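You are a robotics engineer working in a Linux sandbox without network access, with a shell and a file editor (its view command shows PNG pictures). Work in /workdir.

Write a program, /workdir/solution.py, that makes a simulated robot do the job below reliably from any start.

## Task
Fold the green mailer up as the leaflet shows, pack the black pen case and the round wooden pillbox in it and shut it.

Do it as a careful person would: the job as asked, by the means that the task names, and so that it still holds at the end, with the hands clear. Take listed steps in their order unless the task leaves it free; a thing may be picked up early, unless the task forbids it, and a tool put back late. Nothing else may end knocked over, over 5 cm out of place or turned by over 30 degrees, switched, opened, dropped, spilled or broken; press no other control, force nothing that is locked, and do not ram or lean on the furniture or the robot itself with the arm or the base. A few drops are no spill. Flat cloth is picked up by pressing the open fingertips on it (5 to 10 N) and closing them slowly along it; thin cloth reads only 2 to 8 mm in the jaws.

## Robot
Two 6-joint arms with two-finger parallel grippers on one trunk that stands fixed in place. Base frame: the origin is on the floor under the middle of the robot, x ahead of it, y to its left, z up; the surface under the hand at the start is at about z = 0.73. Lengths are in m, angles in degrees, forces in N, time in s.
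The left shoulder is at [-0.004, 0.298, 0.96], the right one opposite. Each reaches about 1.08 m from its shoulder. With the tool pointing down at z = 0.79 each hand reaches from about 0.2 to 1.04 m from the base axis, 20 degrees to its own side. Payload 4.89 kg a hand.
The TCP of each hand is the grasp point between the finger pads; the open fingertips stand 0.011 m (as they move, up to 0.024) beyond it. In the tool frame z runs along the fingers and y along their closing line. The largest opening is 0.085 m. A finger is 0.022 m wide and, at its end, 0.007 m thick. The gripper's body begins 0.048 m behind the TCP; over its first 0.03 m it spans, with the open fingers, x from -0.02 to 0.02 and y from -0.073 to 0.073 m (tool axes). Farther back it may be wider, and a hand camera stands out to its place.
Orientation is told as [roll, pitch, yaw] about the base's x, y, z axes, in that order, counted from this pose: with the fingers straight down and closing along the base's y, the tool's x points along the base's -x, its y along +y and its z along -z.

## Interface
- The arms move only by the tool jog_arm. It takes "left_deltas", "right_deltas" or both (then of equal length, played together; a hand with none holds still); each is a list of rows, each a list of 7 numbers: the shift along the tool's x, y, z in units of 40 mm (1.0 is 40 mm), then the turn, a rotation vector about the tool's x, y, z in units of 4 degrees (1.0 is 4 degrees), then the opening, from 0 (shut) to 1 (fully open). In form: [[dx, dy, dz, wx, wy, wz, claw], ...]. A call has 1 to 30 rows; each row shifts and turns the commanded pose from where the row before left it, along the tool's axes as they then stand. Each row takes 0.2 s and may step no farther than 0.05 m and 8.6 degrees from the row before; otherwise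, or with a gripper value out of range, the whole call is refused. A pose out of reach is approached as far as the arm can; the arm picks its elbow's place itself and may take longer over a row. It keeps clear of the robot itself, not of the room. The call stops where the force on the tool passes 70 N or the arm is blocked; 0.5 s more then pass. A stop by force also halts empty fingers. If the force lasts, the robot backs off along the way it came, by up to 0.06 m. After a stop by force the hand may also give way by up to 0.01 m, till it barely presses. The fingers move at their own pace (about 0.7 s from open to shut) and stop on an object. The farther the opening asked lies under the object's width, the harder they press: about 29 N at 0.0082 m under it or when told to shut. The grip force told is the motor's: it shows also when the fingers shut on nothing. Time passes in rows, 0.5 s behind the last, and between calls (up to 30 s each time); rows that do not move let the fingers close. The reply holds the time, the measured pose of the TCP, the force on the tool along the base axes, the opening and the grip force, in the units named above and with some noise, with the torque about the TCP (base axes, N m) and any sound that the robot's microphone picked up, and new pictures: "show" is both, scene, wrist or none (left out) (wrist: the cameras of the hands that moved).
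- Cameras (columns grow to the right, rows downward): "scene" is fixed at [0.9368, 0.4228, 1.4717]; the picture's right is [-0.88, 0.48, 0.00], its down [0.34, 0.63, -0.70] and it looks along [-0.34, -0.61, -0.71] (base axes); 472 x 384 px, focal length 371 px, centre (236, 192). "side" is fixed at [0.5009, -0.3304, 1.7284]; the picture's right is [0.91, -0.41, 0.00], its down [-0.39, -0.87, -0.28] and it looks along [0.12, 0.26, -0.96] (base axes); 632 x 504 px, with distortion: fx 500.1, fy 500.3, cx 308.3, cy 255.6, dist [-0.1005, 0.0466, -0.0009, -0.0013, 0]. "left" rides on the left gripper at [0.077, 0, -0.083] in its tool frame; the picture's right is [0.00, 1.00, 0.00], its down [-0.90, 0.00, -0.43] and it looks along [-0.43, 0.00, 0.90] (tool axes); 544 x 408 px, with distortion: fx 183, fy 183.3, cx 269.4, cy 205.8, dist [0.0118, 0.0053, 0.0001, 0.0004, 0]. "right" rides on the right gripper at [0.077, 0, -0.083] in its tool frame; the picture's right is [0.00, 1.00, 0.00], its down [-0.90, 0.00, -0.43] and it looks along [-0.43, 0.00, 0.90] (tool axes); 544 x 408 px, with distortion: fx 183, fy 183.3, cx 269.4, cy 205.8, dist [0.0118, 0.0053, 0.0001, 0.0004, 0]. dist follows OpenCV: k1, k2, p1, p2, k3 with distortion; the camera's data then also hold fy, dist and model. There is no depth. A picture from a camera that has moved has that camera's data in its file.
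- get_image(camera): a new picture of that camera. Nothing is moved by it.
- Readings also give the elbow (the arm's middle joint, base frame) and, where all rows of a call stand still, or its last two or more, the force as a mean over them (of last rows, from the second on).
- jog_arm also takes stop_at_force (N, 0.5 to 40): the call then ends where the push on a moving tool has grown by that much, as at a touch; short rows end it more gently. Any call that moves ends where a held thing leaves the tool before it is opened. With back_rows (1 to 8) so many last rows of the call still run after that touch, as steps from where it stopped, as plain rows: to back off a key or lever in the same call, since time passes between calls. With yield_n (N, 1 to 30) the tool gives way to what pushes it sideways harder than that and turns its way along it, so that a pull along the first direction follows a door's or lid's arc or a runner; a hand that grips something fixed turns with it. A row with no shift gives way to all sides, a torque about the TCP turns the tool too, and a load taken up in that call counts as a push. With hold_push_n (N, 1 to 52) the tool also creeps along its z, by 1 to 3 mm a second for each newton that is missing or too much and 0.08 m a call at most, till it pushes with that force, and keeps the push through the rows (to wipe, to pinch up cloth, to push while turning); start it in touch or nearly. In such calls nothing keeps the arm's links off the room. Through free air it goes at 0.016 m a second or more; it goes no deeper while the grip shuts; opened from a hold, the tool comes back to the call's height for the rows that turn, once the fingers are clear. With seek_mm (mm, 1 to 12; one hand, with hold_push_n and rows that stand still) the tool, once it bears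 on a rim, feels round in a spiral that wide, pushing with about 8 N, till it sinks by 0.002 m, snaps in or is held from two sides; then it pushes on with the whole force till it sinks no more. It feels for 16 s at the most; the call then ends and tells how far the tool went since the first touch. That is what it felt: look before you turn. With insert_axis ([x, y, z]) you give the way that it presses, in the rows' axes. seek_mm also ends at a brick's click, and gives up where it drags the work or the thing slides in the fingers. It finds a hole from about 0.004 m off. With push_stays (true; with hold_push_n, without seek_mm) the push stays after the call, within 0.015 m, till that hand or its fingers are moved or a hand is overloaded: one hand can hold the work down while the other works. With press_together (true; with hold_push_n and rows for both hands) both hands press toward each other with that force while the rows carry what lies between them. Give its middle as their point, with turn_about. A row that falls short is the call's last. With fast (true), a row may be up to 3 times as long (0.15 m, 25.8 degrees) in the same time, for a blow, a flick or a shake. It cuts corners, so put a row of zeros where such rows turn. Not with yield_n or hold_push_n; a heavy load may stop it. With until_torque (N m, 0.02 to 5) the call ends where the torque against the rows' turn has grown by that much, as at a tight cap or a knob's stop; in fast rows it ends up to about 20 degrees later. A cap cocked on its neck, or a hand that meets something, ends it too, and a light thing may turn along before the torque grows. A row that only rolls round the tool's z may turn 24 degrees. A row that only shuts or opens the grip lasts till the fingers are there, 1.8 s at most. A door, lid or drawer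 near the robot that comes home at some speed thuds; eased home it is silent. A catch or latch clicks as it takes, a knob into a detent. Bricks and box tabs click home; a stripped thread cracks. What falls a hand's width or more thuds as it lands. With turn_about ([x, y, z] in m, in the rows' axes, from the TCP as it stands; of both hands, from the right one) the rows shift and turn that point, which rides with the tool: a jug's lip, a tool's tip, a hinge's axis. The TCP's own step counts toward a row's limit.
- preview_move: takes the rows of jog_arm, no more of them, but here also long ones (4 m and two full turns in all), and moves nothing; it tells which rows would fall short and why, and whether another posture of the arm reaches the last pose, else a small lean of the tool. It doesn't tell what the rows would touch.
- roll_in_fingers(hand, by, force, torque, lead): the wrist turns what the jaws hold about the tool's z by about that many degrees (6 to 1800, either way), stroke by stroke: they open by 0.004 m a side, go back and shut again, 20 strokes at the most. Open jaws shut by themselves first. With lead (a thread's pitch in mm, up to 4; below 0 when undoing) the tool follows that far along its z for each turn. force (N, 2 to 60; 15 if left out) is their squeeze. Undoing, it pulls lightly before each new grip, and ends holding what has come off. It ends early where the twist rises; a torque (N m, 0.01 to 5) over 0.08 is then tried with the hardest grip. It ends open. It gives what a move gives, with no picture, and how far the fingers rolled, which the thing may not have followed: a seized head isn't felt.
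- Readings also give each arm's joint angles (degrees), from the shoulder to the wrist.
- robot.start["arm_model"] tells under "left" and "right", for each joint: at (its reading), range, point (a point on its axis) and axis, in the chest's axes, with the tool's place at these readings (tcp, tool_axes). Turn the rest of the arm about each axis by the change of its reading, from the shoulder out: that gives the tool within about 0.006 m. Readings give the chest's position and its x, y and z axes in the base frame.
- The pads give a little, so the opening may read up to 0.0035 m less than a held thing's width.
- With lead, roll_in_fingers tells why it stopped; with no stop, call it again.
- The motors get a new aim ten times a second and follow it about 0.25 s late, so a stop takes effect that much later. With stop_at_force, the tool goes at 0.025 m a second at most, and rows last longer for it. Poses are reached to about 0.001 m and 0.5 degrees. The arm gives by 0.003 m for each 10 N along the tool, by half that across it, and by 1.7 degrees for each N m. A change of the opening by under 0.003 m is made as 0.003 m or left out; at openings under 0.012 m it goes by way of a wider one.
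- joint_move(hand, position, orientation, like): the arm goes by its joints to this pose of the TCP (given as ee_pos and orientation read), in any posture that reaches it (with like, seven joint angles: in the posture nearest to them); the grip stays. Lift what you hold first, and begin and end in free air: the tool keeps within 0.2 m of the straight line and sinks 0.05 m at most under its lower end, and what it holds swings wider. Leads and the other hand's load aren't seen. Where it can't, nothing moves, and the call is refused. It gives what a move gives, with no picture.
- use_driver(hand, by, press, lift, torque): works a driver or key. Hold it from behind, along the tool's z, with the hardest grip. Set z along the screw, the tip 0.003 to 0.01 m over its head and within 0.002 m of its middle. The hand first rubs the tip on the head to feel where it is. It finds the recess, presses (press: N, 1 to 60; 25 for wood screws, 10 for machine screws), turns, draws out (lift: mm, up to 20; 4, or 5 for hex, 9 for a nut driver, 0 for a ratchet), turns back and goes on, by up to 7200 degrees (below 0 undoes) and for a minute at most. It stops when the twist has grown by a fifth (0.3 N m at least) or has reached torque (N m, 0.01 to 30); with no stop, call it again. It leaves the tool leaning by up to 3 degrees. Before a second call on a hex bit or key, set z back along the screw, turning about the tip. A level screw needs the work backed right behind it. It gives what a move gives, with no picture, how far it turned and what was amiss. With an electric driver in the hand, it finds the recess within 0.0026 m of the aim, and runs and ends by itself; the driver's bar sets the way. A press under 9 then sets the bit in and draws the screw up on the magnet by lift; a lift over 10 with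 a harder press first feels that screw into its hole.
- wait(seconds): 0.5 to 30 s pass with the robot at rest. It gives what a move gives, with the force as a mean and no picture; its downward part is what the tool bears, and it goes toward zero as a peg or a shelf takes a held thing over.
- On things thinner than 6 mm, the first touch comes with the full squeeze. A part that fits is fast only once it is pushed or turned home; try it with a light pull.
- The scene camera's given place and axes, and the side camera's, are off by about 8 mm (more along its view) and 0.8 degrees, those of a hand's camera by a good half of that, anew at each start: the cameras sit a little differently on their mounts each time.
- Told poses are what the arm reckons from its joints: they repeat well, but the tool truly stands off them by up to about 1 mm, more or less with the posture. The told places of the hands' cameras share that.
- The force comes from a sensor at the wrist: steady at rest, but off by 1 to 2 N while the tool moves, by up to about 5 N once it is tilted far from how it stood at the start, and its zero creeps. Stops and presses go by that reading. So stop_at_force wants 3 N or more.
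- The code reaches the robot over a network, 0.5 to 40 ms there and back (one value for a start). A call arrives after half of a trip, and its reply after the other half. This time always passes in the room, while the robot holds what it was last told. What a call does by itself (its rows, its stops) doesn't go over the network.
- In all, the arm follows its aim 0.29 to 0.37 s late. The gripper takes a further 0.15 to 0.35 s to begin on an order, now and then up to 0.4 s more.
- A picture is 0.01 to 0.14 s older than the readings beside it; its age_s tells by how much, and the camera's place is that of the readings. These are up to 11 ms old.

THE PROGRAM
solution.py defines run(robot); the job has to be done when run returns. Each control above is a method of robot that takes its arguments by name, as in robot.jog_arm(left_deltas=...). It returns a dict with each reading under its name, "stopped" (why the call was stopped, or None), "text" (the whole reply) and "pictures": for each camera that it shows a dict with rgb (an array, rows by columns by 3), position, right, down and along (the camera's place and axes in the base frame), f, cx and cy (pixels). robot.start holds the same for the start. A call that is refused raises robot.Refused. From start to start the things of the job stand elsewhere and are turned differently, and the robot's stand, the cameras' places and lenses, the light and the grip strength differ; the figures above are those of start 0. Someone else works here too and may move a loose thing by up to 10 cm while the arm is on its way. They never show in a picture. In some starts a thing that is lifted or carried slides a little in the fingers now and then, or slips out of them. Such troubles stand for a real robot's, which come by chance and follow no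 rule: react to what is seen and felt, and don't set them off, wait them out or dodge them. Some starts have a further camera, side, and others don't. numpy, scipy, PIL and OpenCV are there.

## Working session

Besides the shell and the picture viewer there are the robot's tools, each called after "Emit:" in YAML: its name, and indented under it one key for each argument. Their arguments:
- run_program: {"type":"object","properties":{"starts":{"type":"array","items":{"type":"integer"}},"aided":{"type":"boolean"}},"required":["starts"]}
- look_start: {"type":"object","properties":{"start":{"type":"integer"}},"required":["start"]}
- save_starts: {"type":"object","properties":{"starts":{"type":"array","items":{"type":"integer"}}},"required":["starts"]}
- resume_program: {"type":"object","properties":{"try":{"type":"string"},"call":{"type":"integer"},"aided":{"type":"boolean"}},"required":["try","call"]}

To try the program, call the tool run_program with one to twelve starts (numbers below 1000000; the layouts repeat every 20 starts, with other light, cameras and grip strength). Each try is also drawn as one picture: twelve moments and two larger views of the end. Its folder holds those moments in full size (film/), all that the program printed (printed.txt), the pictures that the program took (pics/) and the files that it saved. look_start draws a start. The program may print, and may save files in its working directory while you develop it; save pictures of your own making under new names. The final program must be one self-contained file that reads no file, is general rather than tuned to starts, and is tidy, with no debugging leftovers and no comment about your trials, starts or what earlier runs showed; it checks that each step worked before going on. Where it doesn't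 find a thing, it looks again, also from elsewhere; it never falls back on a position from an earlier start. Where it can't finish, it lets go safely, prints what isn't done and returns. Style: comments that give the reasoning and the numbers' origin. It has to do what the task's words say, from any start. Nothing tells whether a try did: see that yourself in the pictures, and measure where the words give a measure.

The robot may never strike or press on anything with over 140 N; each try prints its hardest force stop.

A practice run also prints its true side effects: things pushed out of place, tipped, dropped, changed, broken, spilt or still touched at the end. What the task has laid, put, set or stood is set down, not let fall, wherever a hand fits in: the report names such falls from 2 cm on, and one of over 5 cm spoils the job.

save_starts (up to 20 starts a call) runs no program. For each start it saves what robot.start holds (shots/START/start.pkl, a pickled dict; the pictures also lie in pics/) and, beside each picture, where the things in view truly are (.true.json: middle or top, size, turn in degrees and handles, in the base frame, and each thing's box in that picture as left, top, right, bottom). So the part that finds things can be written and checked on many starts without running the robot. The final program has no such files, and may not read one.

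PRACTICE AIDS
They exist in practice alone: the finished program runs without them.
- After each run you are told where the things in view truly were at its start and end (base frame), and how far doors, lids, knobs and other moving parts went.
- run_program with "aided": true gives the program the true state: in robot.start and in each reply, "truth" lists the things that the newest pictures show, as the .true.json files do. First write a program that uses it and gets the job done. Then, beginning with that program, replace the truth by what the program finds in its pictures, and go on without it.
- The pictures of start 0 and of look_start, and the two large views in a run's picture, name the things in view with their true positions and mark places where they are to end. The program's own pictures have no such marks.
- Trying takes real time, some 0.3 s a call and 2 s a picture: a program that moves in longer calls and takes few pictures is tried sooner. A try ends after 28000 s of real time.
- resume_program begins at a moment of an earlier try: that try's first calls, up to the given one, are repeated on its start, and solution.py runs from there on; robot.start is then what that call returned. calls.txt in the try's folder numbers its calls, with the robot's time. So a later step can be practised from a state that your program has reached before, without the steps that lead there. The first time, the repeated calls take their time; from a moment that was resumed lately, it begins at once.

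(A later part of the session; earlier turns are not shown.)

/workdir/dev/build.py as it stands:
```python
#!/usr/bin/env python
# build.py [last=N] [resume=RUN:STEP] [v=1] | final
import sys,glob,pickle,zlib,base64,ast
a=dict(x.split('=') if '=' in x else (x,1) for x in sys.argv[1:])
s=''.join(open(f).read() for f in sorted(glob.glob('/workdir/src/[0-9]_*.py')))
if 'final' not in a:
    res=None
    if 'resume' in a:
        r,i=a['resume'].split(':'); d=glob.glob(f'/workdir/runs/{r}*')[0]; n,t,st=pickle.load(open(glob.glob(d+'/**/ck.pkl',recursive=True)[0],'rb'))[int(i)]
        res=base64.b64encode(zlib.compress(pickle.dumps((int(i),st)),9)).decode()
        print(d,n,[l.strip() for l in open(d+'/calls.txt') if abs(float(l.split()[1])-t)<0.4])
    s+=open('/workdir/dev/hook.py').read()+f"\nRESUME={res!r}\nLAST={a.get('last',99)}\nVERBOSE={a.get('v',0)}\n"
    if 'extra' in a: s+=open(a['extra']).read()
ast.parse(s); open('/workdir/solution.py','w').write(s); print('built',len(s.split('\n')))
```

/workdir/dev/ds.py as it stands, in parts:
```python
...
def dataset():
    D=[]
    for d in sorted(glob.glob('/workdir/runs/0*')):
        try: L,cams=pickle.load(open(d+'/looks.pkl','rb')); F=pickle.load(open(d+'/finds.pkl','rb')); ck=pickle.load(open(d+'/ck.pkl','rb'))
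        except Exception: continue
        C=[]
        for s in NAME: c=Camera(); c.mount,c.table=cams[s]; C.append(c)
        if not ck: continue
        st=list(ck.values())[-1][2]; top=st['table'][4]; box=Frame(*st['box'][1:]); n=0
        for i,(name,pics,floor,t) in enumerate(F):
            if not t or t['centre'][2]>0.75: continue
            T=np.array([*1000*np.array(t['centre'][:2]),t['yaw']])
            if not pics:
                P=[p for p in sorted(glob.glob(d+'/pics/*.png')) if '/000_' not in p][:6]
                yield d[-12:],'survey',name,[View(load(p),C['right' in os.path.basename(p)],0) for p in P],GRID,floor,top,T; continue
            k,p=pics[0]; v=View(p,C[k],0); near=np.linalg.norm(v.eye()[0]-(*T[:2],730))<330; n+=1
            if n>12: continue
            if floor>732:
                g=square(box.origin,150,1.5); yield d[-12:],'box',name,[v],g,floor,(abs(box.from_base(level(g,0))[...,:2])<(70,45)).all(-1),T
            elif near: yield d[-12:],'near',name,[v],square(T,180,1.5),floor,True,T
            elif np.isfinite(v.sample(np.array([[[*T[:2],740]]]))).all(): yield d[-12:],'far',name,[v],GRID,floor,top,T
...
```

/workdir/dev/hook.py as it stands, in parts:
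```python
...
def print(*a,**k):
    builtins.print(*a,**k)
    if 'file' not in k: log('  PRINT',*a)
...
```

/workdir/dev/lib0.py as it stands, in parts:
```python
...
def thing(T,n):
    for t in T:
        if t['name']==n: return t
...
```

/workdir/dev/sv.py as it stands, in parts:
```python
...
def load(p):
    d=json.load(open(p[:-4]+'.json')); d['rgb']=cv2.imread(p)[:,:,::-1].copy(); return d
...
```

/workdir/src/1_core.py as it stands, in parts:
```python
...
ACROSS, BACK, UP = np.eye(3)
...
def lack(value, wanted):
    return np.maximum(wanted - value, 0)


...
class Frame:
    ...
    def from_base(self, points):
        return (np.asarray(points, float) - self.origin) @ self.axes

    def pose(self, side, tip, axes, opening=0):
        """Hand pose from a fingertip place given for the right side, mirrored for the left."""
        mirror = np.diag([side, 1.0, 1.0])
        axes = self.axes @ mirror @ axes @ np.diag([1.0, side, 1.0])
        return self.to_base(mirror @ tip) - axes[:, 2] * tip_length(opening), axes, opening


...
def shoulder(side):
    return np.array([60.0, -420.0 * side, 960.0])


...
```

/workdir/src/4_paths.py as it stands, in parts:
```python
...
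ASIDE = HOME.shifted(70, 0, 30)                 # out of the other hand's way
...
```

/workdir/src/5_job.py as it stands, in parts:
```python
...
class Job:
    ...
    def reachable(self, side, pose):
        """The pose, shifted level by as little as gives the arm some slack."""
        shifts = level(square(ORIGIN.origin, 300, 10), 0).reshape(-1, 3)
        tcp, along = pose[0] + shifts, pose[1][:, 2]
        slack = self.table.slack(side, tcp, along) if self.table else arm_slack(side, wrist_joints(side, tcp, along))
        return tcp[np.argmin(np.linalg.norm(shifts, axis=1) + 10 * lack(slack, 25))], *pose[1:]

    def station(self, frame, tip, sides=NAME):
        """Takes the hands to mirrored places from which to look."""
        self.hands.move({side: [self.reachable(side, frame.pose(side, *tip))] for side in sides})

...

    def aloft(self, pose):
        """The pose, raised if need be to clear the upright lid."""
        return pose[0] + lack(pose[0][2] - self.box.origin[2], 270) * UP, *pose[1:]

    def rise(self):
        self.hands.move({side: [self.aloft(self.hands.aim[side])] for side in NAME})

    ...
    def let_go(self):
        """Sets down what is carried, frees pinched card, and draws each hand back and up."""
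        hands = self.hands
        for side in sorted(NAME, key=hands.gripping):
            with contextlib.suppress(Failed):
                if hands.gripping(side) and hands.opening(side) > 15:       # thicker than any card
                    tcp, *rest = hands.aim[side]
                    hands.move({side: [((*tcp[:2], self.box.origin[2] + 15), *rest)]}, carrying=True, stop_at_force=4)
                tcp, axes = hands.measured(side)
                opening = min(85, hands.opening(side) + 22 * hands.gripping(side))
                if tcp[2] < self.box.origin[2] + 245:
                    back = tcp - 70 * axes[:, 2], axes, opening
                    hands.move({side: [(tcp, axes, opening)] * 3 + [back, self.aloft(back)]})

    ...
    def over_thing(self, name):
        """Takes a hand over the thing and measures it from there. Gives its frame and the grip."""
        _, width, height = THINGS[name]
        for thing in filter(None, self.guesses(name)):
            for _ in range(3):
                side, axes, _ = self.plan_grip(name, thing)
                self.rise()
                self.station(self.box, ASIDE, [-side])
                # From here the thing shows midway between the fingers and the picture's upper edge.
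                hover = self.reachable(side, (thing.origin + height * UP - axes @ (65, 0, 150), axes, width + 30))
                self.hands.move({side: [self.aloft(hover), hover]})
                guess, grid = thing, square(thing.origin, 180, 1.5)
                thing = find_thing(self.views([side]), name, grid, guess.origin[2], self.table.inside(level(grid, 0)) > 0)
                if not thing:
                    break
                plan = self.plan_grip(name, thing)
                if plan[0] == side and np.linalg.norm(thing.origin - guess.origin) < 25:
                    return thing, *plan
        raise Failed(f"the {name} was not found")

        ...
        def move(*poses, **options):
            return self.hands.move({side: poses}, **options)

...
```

View /workdir/runs/053_start135/film.png

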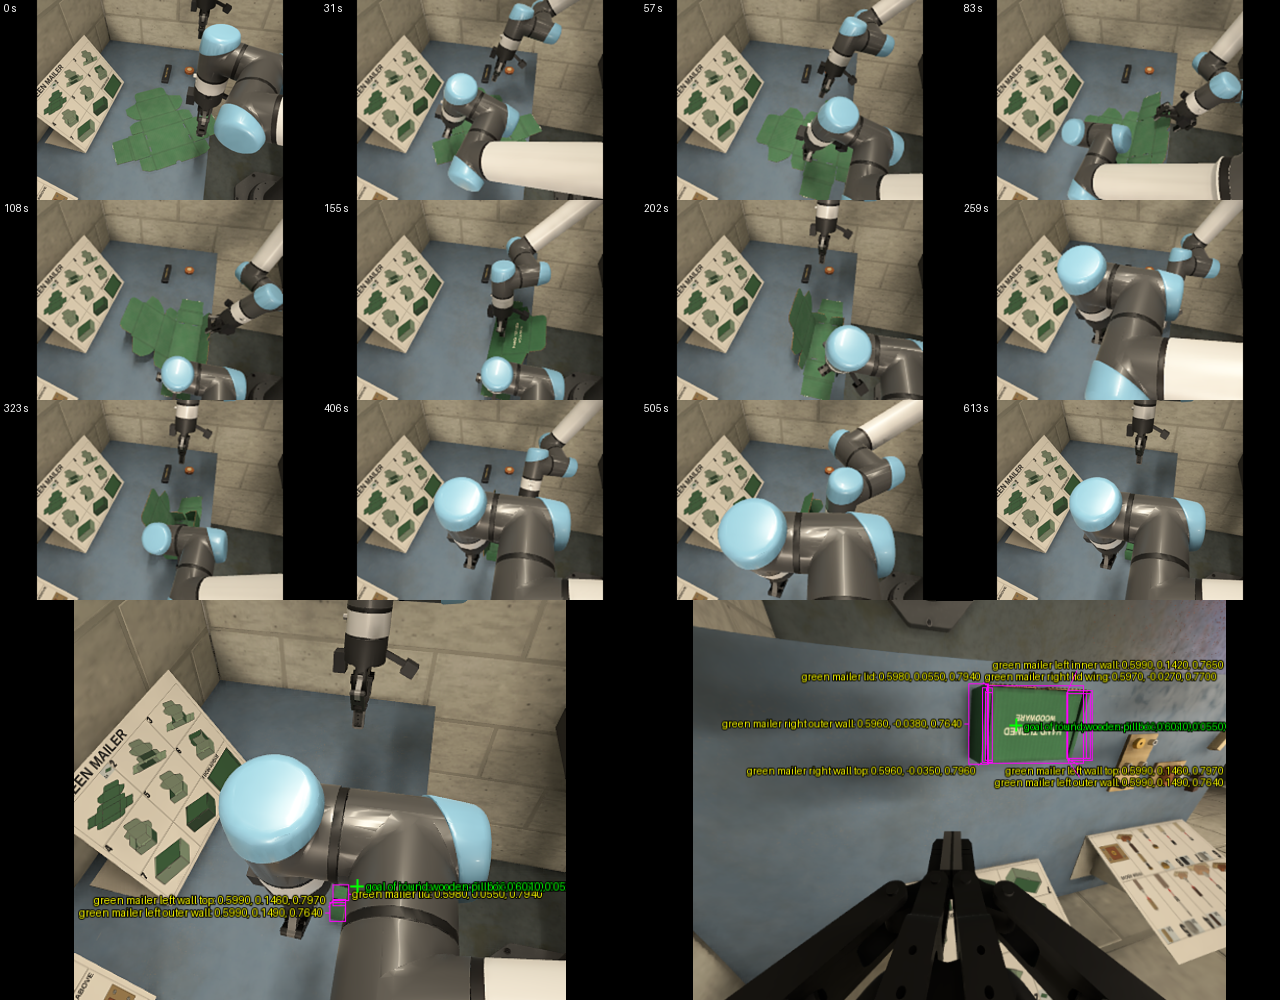

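```bash
cd /workdir; cat > dev/sub.py <<'E'
def sub(p,*pairs):
    p='/workdir/'+p; s=open(p).read()
    for a,b in pairs:
        assert s.count(a)==1,(a,s.count(a)); s=s.replace(a,b)
    open(p,'w').write(s)
E
python - <<'E'
exec(open('/workdir/dev/sub.py').read())
sub('src/5_job.py',
('''    def aloft(self, pose):
        """The pose, raised if need be to clear the upright lid."""
        return pose[0] + lack(pose[0][2] - self.box.origin[2], 270) * UP, *pose[1:]
''','''    def aloft(self, side, pose):
        """The pose, raised if need be to clear the upright lid."""
        return self.reachable(side, (pose[0] + lack(pose[0][2] - self.box.origin[2], 270) * UP, *pose[1:]))
'''),
("[self.aloft(self.hands.aim[side])]","[self.aloft(side, self.hands.aim[side])]"),
("self.aloft(back)","self.aloft(side, back)"),
("self.aloft(hover)","self.aloft(side, hover)"))
E
time python dev/dry.py 049 050_start126 050_start128 052 053 046_start120 2>&1 | cut -c1-200
```

```text
046_start120 edge 414 wall 635 t=455
  1: (156, 88, 0) roles 1,1 gap -12 
  2: (96, 160, 15) gap 4 
  4: (81, 175, 15) gap 16 
  5: (51, 175, 30) gap 24 
049_start117 edge 433 wall 609 t=404
  1: (43, 86, 0) roles 1,1 
  2: pil:5@[340, 332]
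049_start119 edge 297 wall 582 t=455
  1: (-58, 88, 0) roles 1,1 gap 32 lelbow:4@[256, 190]
  2: (-73, 130, 0) gap 76 
  3: (-58, 145, -15) gap 60 
  5: (-58, 145, 0) gap 72 
049_start122 edge 497 wall 581 t=416
  1: (-39, 88, 0) roles 1,1 gap 32 
  5: pil:12@[393, 356]
049_start124 edge 449 wall 639 t=439
  1: (157, 88, 0) roles 1,1 gap 49 
  2: (97, 100, 15) gap 72 
  5: (52, 100, 15) gap 100 
050_start126 edge 397 wall 582 t=412
  1: (14, 88, 0) roles 1,1 gap 24 
050_start128 edge 447 wall 583 t=412
  1: (-38, 88, 0) roles 1,1 gap 16 
052_start123 edge 548 wall 632 t=413
  1: (-6, 88, 0) roles 1,1 gap 50 
052_start127 edge 495 wall 580 t=442
  1: (59, 88, 0) roles 1,1 gap 16 
  2: (29, 100, 15) gap 32 
  5: (-1, 130, 30) gap 82 
052_start129 edge 548 wall 588 t=452
  1: (49, 88, 0) roles 1,1 gap 32 
  2: (34, 100, 15) gap 40 
  5: (4, 130, 30) gap 48 
  6: (4, 130, 15) gap 100 
052_start130 edge 448 wall 684 t=429
  1: (145, 88, 0) roles 1,1 gap 59 
052_start131 edge 447 wall 689 t=413
  1: (60, 88, 0) roles 1,1 gap 28 
052_start132 edge 523 wall 629 t=440
  1: (27, 88, 0) roles 1,1 gap -12 
  2: (27, 100, 0) gap -4 
  4: (27, 130, 0) gap 12 
053_start121 edge 447 wall 684 t=419
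  1: (63, 88, 0) roles 1,1 gap 16 
053_start125 edge 500 wall 632 t=413
  1: (63, 88, 0) roles 1,1 gap 23 
  2: pil:6@[340, 332]
053_start133 edge 449 wall 587 t=438
  1: (48, 88, 0) roles 1,1 gap 61 
  2: (33, 100, 15) gap 48 
  5: (3, 130, 30) gap 60 
053_start134 edge 445 wall 640 t=419
  1: (0, 88, 0) roles 1,1 gap 20 
053_start135 edge 495 wall 586 t=415
  1: (-51, 88, 0) roles 1,1 gap 44 
053_start136 edge 447 wall 583 t=411
  1: (11, 88, 0) roles 1,1 gap 16 
053_start138 edge 388 wall 837 t=520
  1: (307, 88, 0) roles 1,-1 gap 45 
  2: (307, 130, -45) gap 23 
  3: (307, 130, -15) gap 36 
  4: (217, 100, -15) gap 60 
  6: (217, 130, -45) gap 100 
  7: (217, 130, -15) gap 100 
  9: hh:1@[479, 466] arms:-79@[479, 466]
  10: arms:4@[479, 466] hh:9@[513, 493]
real	1m23.683s
user	2m29.688s
sys	0m5.538s
```

```bash
cd /workdir; python - <<'E'
exec(open('/workdir/dev/sub.py').read())
sub('src/5_job.py',
('''                self.station(self.box, ASIDE, [-side])
                # From here''','''                idle = self.box.pose(-side, *ASIDE)
                if side * self.box.from_base(thing.origin)[0] < -100:       # the other arm has to reach past it
                    idle[0][:2] = (idle[0][:2] + shoulder(-side)[:2]) / 2
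                self.hands.move({-side: [self.reachable(-side, idle)]})
                # From here'''))
import pickle,glob,numpy as np
for d in sorted(glob.glob('runs/04[69]*')+glob.glob('runs/05[023]*')):
    try: F=pickle.load(open(d+'/finds.pkl','rb'))
    except Exception: continue
    o=[]
    for n in('pen case','pillbox'):
        T=[t['centre'] for name,_,fl,t in F if name==n and t and fl<732][:2]
        if len(T)>1: o.append(round(1000*np.linalg.norm(np.subtract(*T))))
    print(d[-3:],o,end='; ')
E
python dev/dry.py 053_start138 | tail -4;  dev/build.py v=1 resume=053_start138:9
```

```text
118 []; 120 [0]; 117 [0, 0]; 119 [0, 0]; 122 [0, 0]; 124 [0, 0]; 121 [0]; 125 [0]; 126 [0, 0]; 127 [0]; 128 [0, 0]; 123 [0, 0]; 127 [0, 0]; 129 [0, 0]; 130 [0, 0]; 131 [0, 0]; 132 [0, 0]; 121 [0, 0]; 125 [0, 0]; 133 [0, 0]; 134 [6, 0]; 135 [0, 0]; 136 [0, 0]; 138 [];   3: (307, 130, -15) gap 36 
  4: (217, 100, -15) gap 60 
  6: (217, 130, -45) gap 100 
  7: (217, 130, -15) gap 100 
/workdir/runs/053_start138 331 ['329 633.4 s wait', '330 633.4 s get_image', '331 633.4 s get_image']
built 1627
```

Emit:
resume_program:
  try: "053_start138"
  call: 331
  aided: true

```text
start 138: the program ran to its end; ended at 787 s after 83 calls; force stops 0; side effects: none; picture: runs/054_start138/film.png
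truly, at the start (base frame, m): green mailer middle [0.74, 0.266, 0.731], turned 84.0 degrees; black pen case middle [0.912, -0.005, 0.739], turned 162.0 degrees; green mailer inside top [0.736, 0.266, 0.733], turned 84.0 degrees; round wooden pillbox middle [0.97, 0.078, 0.74], turned -74.0 degrees; green mailer right lid wing middle [0.575, 0.39, 0.731], turned to 0.0 degrees (shut 90.0, open 0.0); green mailer right back ear middle [0.665, 0.389, 0.731], turned to 0.0 degrees (shut 90.0, open 0.0); green mailer right inner wall middle [0.76, 0.462, 0.731], turned to 0.0 degrees (shut 90.0, open 0.0); green mailer right wall top middle [0.757, 0.427, 0.731], turned to 0.0 degrees (shut 90.0, open 0.0); green mailer right outer wall middle [0.753, 0.391, 0.731], turned to -0.0 degrees (shut 90.0, open 0.0); green mailer left inner wall middle [0.719, 0.07, 0.731], turned to 0.0 degrees (shut 90.0, open 0.0); green mailer lid middle [0.564, 0.284, 0.731], turned to -0.0 degrees (shut 90.0, open 0.0); green mailer back wall middle [0.651, 0.275, 0.731], turned to -0.0 degrees (shut 90.0, open 0.0); black spacer middle [0.463, 0.668, 0.747], turned -45.0 degrees; steel bush middle [0.424, 0.629, 0.744], turned -45.0 degrees; green mailer left wall top middle [0.723, 0.105, 0.731], turned to -0.0 degrees (shut 90.0, open 0.0); green mailer tuck flap middle [0.481, 0.293, 0.731], turned to -0.0 degrees (shut 90.0, open 0.0)
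truly, at the end (base frame, m): green mailer middle [0.632, 0.328, 0.731], turned -59.0 degrees; black pen case middle [0.664, 0.344, 0.742], turned 121.0 degrees; green mailer inside top [0.635, 0.33, 0.733], turned -59.0 degrees; round wooden pillbox middle [0.621, 0.322, 0.743], turned -27.0 degrees; green mailer right wall top middle [0.678, 0.251, 0.796], turned to 92.8 degrees (shut 90.0, open 0.0); green mailer left wall top middle [0.585, 0.405, 0.797], turned to 89.1 degrees (shut 90.0, open 0.0); green mailer left back ear middle [0.611, 0.421, 0.762], turned to 89.5 degrees (shut 90.0, open 0.0); green mailer left lid wing middle [0.59, 0.399, 0.77], turned to 89.1 degrees (shut 90.0, open 0.0); green mailer right outer wall middle [0.68, 0.248, 0.764], turned to 89.6 degrees (shut 90.0, open 0.0); green mailer right lid wing middle [0.675, 0.258, 0.77], turned to 89.1 degrees (shut 90.0, open 0.0); green mailer left outer wall middle [0.583, 0.407, 0.764], turned to 89.6 degrees (shut 90.0, open 0.0); green mailer right front ear middle [0.651, 0.234, 0.763], turned to 89.5 degrees (shut 90.0, open 0.0); green mailer left inner wall middle [0.587, 0.401, 0.765], turned to 90.3 degrees (shut 90.0, open 0.0); green mailer right inner wall middle [0.677, 0.254, 0.764], turned to 86.6 degrees (shut 90.0, open 0.0); green mailer right back ear middle [0.705, 0.267, 0.762], turned to 89.5 degrees (shut 90.0, open 0.0); green mailer left front ear middle [0.558, 0.388, 0.763], turned to 89.5 degrees (shut 90.0, open 0.0)
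truly, parts that move: green mailer right lid wing turns from 90 (shut) to 0 (open) degrees: 0 at the start, 0 to 158.3 on the way, 89.1 at the end; green mailer right back ear turns from 90 (shut) to 0 (open) degrees: 0 at the start, -20.4 to 158.8 on the way, 89.5 at the end; green mailer right inner wall turns from 90 (shut) to 0 (open) degrees: 0 at the start, 0 to 110.9 on the way, 86.6 at the end; green mailer right wall top turns from 90 (shut) to 0 (open) degrees: 0 at the start, -0.2 to 99.3 on the way, 92.8 at the end; green mailer right outer wall turns from 90 (shut) to 0 (open) degrees: -0 at the start, -0 to 90.4 on the way, 89.6 at the end; green mailer left inner wall turns from 90 (shut) to 0 (open) degrees: 0 at the start, 0 to 122.6 on the way, 90.3 at the end; green mailer lid turns from 90 (shut) to 0 (open) degrees: -0 at the start, -39.4 to 91.3 on the way, 91.2 at the end; green mailer back wall turns from 90 (shut) to 0 (open) degrees: -0 at the start, -0 to 145 on the way, 91.2 at the end
The mailer is folded, packed and shut.
```

```bash
cd /workdir && wc -l src/*.py && cat src/1_core.py
```

```text
  211 src/1_core.py
  249 src/2_view.py
  196 src/3_table.py
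  237 src/4_paths.py
  631 src/5_job.py
 1524 total
"""Folds the green mailer, packs the pen case and the pillbox in it and shuts it.

Lengths are in mm, angles in degrees. The mailer's frame has its origin on the table under
the middle of the base, X to the right and Y toward the lid. Fingertip paths are written for
the right hand on the right half and mirrored for the left.
"""
import contextlib
import functools
import itertools
import math
import re

import cv2
import numpy as np
from scipy.optimize import least_squares
from scipy.spatial.transform import Rotation

LEFT, RIGHT = -1, 1                     # a side is also the sign of X there
NAME = {LEFT: "left", RIGHT: "right"}
DOWN = np.diag([-1.0, 1.0, -1.0])       # tool axes at orientation [0, 0, 0]
ACROSS, BACK, UP = np.eye(3)


class Failed(Exception):
    """A step did not work."""


# ---------------------------------------------------------------- geometry and arms

def sin(deg):
    return np.sin(np.radians(deg))


def cos(deg):
    return np.cos(np.radians(deg))


def turn(x, y, z):
    """Matrix of a rotation vector."""
    return Rotation.from_rotvec(np.radians([x, y, z])).as_matrix()


def wrap(deg):
    return (deg + 180) % 360 - 180


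def lack(value, wanted):
    return np.maximum(wanted - value, 0)


def bearing(vector):
    return np.degrees(np.arctan2(vector[..., 1], vector[..., 0]))


def sweep(first, last, step):
    """From first to last, both included, in steps of about that size."""
    return np.linspace(first, last, max(1, round(abs(last - first) / step)) + 1)


def tip_length(opening):
    """TCP to fingertip: 11 mm open, 24 mm shut, on the arc of the 57.5 mm finger link."""
    return math.sqrt(57.5 ** 2 - (opening / 2 - 5.7) ** 2) - 33


def lean(out, back, spin=0):
    """Tool axes of a right hand whose wrist leans toward +X (out) and +Y (back).

    At spin 0 the camera is toward -Y and the jaws close along X; at 90 it is toward +X.
    """
    return turn(-back, out, 0) @ turn(0, 0, spin + 90) @ DOWN


def touching(point, normal, axes):
    """Place of the shut fingertip (22 x 14 mm, 22 x 24 mm at 9 mm up) that rests on a plane."""
    corners = np.array([(x, y * k, z) for x in (-11, 11) for k in (-1, 1)
                        for y, z in ((7, 0), (12, -9))]) @ axes.T
    return point - np.min(corners @ normal) * normal


class Frame:
    """An upright frame on the table."""

    def __init__(self, x, y, z, yaw):
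        self.origin, self.yaw, self.axes = np.array([x, y, z], float), yaw, turn(0, 0, yaw)
        self.place = np.array([x, y, yaw], float)

    def moved_to(self, place):
        return Frame(*place[:2], self.origin[2], place[2])

    def to_base(self, points):
        return self.origin + np.asarray(points, float) @ self.axes.T

    def from_base(self, points):
        return (np.asarray(points, float) - self.origin) @ self.axes

    def pose(self, side, tip, axes, opening=0):
        """Hand pose from a fingertip place given for the right side, mirrored for the left."""
        mirror = np.diag([side, 1.0, 1.0])
        axes = self.axes @ mirror @ axes @ np.diag([1.0, side, 1.0])
        return self.to_base(mirror @ tip) - axes[:, 2] * tip_length(opening), axes, opening


def placed(places, points):
    """Points (m, 3) as they lie in each of the frames `places` (..., x y yaw): (..., m, 3)."""
    x, y, yaw = np.moveaxis(places, -1, 0)[..., None]
    u, v, z = np.transpose(points)
    return np.stack([x + cos(yaw) * u - sin(yaw) * v, y + sin(yaw) * u + cos(yaw) * v, z + 0 * x], -1)


def shoulder(side):
    return np.array([60.0, -420.0 * side, 960.0])


def wrist_joints(side, tcp, along):
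    """The three wrist joints, from the tool inward, for a TCP and the tool's direction.

    As in robot.start["arm_model"]: the last lies 242 mm behind the TCP and 133 mm inside the
    arm's plane, and the links between them are 100 and 127 mm long.
    """
    last = tcp - 242 * along
    away = last - shoulder(side)
    distance = np.maximum(np.linalg.norm(away[..., :2], axis=-1), 133)
    plane = bearing(away) - side * np.degrees(np.arcsin(133 / distance))
    inward = side * np.stack([-sin(plane), cos(plane), 0 * plane], -1)
    link = side * np.cross(along, inward)
    middle = last - 100 * link / np.linalg.norm(link, axis=-1, keepdims=True)
    return np.stack([last, middle, middle - 127 * inward])


def arm_slack(side, joints):
    """How far (mm) these wrist joints are from where the arm cannot bring them.

    Upper arm and forearm span 817 mm straight and 175 mm folded. The joints, 64 mm in radius,
    must also clear the trunk's beam, which ends at x = 150 and z = 800.
    """
    span = np.linalg.norm(joints[2] - shoulder(side), axis=-1)
    beam = np.hypot(np.maximum(joints[..., 0] - 150, 0), np.maximum(joints[..., 2] - 800, 0))
    return np.min([815 - span, span - 175, beam.min(0) - 64], 0)


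class Hands:
    """Plays poses (TCP, tool axes, opening) as rows of jog_arm."""

    def __init__(self, robot):
        self.robot, self.reply, self.clicks = robot, robot.start, 0
        self.aim = {side: (*self.measured(side), self.opening(side)) for side in NAME}

    def measured(self, side):
        axes = Rotation.from_euler("xyz", self.reply[NAME[side] + "_orientation"], degrees=True)
        return 1000 * np.array(self.reply[NAME[side] + "_ee_pos"]), axes.as_matrix() @ DOWN

    def opening(self, side):
        return min(85.0, max(0.0, 1000 * self.reply[NAME[side] + "_opening"]))

    def gripping(self, side):
        """The fingers have stopped short of the opening asked."""
        return self.opening(side) > self.aim[side][2] + 1.2

    def wait(self, seconds):
        self.reply = self.robot.wait(seconds=seconds)

    @staticmethod
    def rows_to(starts, goals, step):
        """Splits the way into rows of at most `step` mm and 8 degrees: a list of {side: pose}."""
        spins = {side: Rotation.from_matrix(starts[side][1].T @ goal[1]).as_rotvec(degrees=True)
                 for side, goal in goals.items()}
        count = math.ceil(max(max(np.linalg.norm(goal[0] - starts[side][0]) / step,
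                                  np.linalg.norm(spins[side]) / 8, 1) for side, goal in goals.items()))
        return [{side: (starts[side][0] + part * (goal[0] - starts[side][0]),
                        starts[side][1] @ turn(*part * spins[side]), goal[2])
                 for side, goal in goals.items()} for part in np.arange(1, count + 1) / count]

    def move(self, paths, step=45, carrying=False, **options):
        """Runs {side: [pose, ...]}; a shorter path waits at its end.

        Gives False if it ended at the touch asked for or with the carried thing gone.
        """
        plan = []
        for i in range(max(map(len, paths.values()))):
            goals = {side: path[min(i, len(path) - 1)] for side, path in paths.items()}
            plan += self.rows_to(plan[-1] if plan else self.aim, goals, step)
        while plan:
            part, rows, wanted = plan[:30], {}, dict(self.aim)
            for side in part[0]:
                poses = [self.aim[side]] + [row[side] for row in part]
                rows[NAME[side] + "_deltas"] = [
                    [*(a[1].T @ (b[0] - a[0]) / 40).tolist(),
                     *(Rotation.from_matrix(a[1].T @ b[1]).as_rotvec(degrees=True) / 4).tolist(),
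                     float(b[2]) / 85] for a, b in zip(poses, poses[1:])]
            try:
                self.reply = self.robot.jog_arm(**rows, **options)
            except self.robot.Refused as refusal:
                raise Failed(f"a move was refused ({refusal})") from None
            self.clicks += self.reply["text"].count("click")
            why = self.reply["stopped"] or ("out of reach" in self.reply["text"] and "out of reach")
            if not why:
                self.aim.update(part[-1])
                plan = plan[30:]
                continue
            # A stop makes both arms take their measured poses as the new aims.
            row = re.search(r"row (\d+)", why)
            done = min(int(row.group(1)), len(part)) if row else len(part)
            wanted.update(part[done - 1])
            self.aim = {side: (*self.measured(side), wanted[side][2]) for side in NAME}
            if "as was asked" in why or ("left the tool" in why and carrying):
                return False
            if "left the tool" not in why:
                raise Failed(f"an arm was stopped ({why})")
            # Card that brushes both fingers counts as held; its parting is no reason to stop.
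            plan = self.rows_to(self.aim, wanted, step) + [{**wanted, **row} for row in plan[done:]]
        return True
```

```bash
cd /workdir && ls src dev && cat dev/build.py dev/hook.py
```

```text
dev:
b.sh
blank_mean.png
build.py
cam.py
chk.py
core.py
dbg.py
dry.py
ds.py
e1.py
e2.py
e3.py
e4.py
e5.py
e6.py
e7.py
geo.py
hook.py
io_.py
lg.sh
lib0.py
lim.pkl
m.py
model.py
mont.py
paths.py
reach.py
s1.py
s2.py
s3.py
s4.py
s5.py
s6.py
sub.py
sv.py
t1.py
t2.py
t3.py
t4.py
t5.py
t6.py
t7.py
t8.py
t9.py
v0.py
v1.py
v2.py
v3.py
v4.py
view.py
x1.py
x2.py
x3.py
x4.py
x5.py
xa.py
xb.py

src:
1_core.py
2_view.py
3_table.py
4_paths.py
5_job.py
#!/usr/bin/env python
# build.py [last=N] [resume=RUN:STEP] [v=1] | final
import sys,glob,pickle,zlib,base64,ast
a=dict(x.split('=') if '=' in x else (x,1) for x in sys.argv[1:])
s=''.join(open(f).read() for f in sorted(glob.glob('/workdir/src/[0-9]_*.py')))
if 'final' not in a:
    res=None
    if 'resume' in a:
        r,i=a['resume'].split(':'); d=glob.glob(f'/workdir/runs/{r}*')[0]; n,t,st=pickle.load(open(glob.glob(d+'/**/ck.pkl',recursive=True)[0],'rb'))[int(i)]
        res=base64.b64encode(zlib.compress(pickle.dumps((int(i),st)),9)).decode()
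        print(d,n,[l.strip() for l in open(d+'/calls.txt') if abs(float(l.split()[1])-t)<0.4])
    s+=open('/workdir/dev/hook.py').read()+f"\nRESUME={res!r}\nLAST={a.get('last',99)}\nVERBOSE={a.get('v',0)}\n"
    if 'extra' in a: s+=open(a['extra']).read()
ast.parse(s); open('/workdir/solution.py','w').write(s); print('built',len(s.split('\n')))


# ======== dev hooks
import pickle, base64, zlib, traceback, json
np.set_printoptions(precision=1, suppress=True, linewidth=200)
SHORT={'front wall':'F','back wall':'B','lid':'lid','tuck flap':'flap','flap':'flap'}
for _s in ('left','right'):
    for _a,_b in (('front ear','fe'),('back ear','be'),('outer wall','out'),('wall top','top'),('inner wall','in'),('lid wing','wing'),('wing','wing')): SHORT[_s+' '+_a]=_b+_s[0].upper()
TRUE={}; LOG=open('log.txt','w')
def log(*a): print(*a,file=LOG,flush=True)
class Spy:
    def __init__(s,r): s.r=r; s.start=r.start; s.n=0; s.Refused=r.Refused; s.note(r.start); s.pics=[]
    def note(s,r):
        T=r.get('truth') or []
        if isinstance(T,dict): T=T.get('things',[])
        for t in T:
            n=t['name'].replace('green mailer ','')
            if 'now' in t: TRUE[SHORT.get(n,n)]=t['now']
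            elif t['name']=='green mailer': TRUE['base']=t
            elif 'pen' in n: TRUE['pen case']=t
            elif 'pill' in n: TRUE['pillbox']=t
        for line in r.get('text','').split('\n'):
            if s.n and line and not line.startswith(('left','right','chest','time_s','picture','truth')) and not r.get('pictures'): log(f'   >> {r.get("time_s")}',line[:110])
        return r
    def __getattr__(s,k):
        def f(**kw):
            s.n+=1; r=s.note(getattr(s.r,k)(**kw))
            if k=='jog_arm' and VERBOSE: log(f'      #{s.n} t={r["time_s"]:.1f} FL',np.array(r['left_wrist_force'])@(JOB.box.axes if JOB.box else np.eye(3)),'FR',np.array(r['right_wrist_force'])@(JOB.box.axes if JOB.box else np.eye(3)),f'o={1000*r["left_opening"]:.1f},{1000*r["right_opening"]:.1f}',traceback.extract_stack()[-4 if traceback.extract_stack()[-3].name=="go" else -3].line[:60])
            return r
        return f
def report(job,tag,free=()):
    b=TRUE.get('base'); e=''
    if b: e=f"err={job.box.from_base(1000*np.array(b['centre']))[:2]} {wrap(b['yaw']-job.box.yaw):.1f} tilt={b['tilt']}"
    log(f"  [{tag}] t={job.hands.reply['time_s']:.0f} {job.box.place} q={getattr(job,'agreement',0):.2f} {e}",' '.join(f"{SHORT[n]}~{job.folds[n]:.0f}" for n in free),'|',' '.join(f'{k}={v:.0f}' for k,v in sorted(TRUE.items()) if isinstance(v,float) and abs(v)>1.5))
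_look=Job.look
def _look2(self,*free,**kw):
    TRUE.clear(); before=(self.box,dict(self.folds)); v=_look(self,*free,**kw); report(self,'look' if not kw else 'look1',free)
    LOOKS.append((self.hands.reply['time_s'],[([c is w.camera for c in self.cameras.values()].index(True),w.picture) for w in v],[self.hands.opening(s) for s in NAME],before[0].place,before[1],free,dict(TRUE)))
    return v
Job.look=_look2; LOOKS=[]
def plain(o):
    if isinstance(o,Frame): return ('F',*o.origin.tolist(),float(o.yaw))
    return o
def state(job):
    t=job.table
    return dict(locked=set(job.locked),box=plain(job.box),folds=dict(job.folds),things={k:plain(v) for k,v in job.things.items()},roles=(job.opener,job.creaser),
      cams={s:(c.mount,c.table) for s,c in job.cameras.items()},table=(plain(t.frame),t.ends,t.depth,np.int8(np.clip(t.gaps,-100,100)),t.top))
def restore(job,d):
    F=lambda p:p and Frame(*p[1:])
    job.locked=d.get('locked',{s for s in NAME if NAME[s]+' inner wall' in d['folds']}); job.box=F(d['box']); job.folds=d['folds']; job.things={k:F(v) for k,v in d['things'].items()}; job.opener,job.creaser=d['roles']
    for s,(m,t) in d['cams'].items(): job.cameras[s].mount,job.cameras[s].table=m,t
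    job.table=Table.__new__(Table); job.table.frame=F(d['table'][0]); job.table.ends,job.table.depth=d['table'][1:3]; job.table.gaps=np.float32(d['table'][3]); job.table.top=d['table'][4]
Hands.force=lambda self,side: np.array(self.reply[NAME[side]+"_wrist_force"])
Hands.fingertip=lambda self,side: self.measured(side)[0]+self.measured(side)[1][:,2]*tip_length(self.opening(side))
_steps=Job.steps
def _steps2(job):
    global JOB,STEP
    JOB=job; first=0
    if RESUME: first,d=pickle.loads(zlib.decompress(base64.b64decode(RESUME))); restore(job,d)
    all_=_steps(job); STEP=iter([(i,s[0]) for i,s in enumerate(all_) if first<=i<=LAST])
    return all_[first:LAST+1]
Job.steps=_steps2; CK={}
_attempt=Job.attempt
def _attempt2(job,action,creases):
    i,what=next(STEP); log(i,what); job.why=job.gap=None
    def act():
        try: action()
        except Failed as e:
            log('  !! FAILED',e,[f'{f.name}:{f.line[:40]}' for f in traceback.extract_tb(e.__traceback__)[1:] if f.name not in('move','go')])
            if TRUE: T('failed')
            raise
    _attempt(job,act,creases)
    CK[i+1]=(job.robot.n,job.hands.reply['time_s'],state(job))
    if i==0: log('  table',job.table.frame.place,job.table.ends,round(job.table.depth),'mounts',*[c.mount for c in job.cameras.values()])
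    if job.gap is not None: log('  moved: why',job.why,'routegap',job.gap,'roles',job.opener,job.creaser)
    if i==0:
        for n,F in job.things.items(): log('  ',n,F and F.place,n in TRUE and (TRUE[n]['centre'],TRUE[n]['yaw']))
Job.attempt=_attempt2
_ft=find_thing
def find_thing(views,name,grid,floor,allowed=True):
    F=_ft(views,name,grid,floor,allowed); t=TRUE.get(name); FINDS.append((name,[([c is w.camera for c in JOB.cameras.values()].index(True),w.picture) for w in views] if len(views)<3 else None,floor,t))
    log(f'    find {name} {find_thing.score:.2f}',F and (JOB.box.from_base(F.origin)[:2],round(wrap(2*(F.yaw-JOB.box.yaw))/2)),'true',t and (JOB.box.from_base(1000*np.array(t['centre'])),round(wrap(2*(t['yaw']-JOB.box.yaw))/2),t['tilt']))
    return F
FINDS=[]
import builtins
def print(*a,**k):
    builtins.print(*a,**k)
    if 'file' not in k: log('  PRINT',*a)
_run=run
def run(robot):
    try: _run(Spy(robot))
    except Exception as e: log(traceback.format_exc()); print('EXC',repr(e))
    pickle.dump(CK,open('ck.pkl','wb')); pickle.dump((LOOKS,{s:(c.mount,c.table) for s,c in JOB.cameras.items()}),open('looks.pkl','wb')); pickle.dump(FINDS,open('finds.pkl','wb'))
def T(tag,cams=('side','scene','left','right')):
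    TRUE.clear(); h=JOB.hands
    for c in cams: JOB.robot.get_image(camera=c)
    b=TRUE.get('base'); A=JOB.box.axes
    log(f"  <{tag}> t={h.reply['time_s']:.0f}",b and (JOB.box.from_base(1000*np.array(b['centre'])),b['tilt']),' '.join(f'{k}={v:.1f}' for k,v in sorted(TRUE.items()) if isinstance(v,float) and abs(v)>1.5),'FL',h.force(LEFT)@A,'FR',h.force(RIGHT)@A,f'o={h.opening(LEFT):.1f},{h.opening(RIGHT):.1f}')
```

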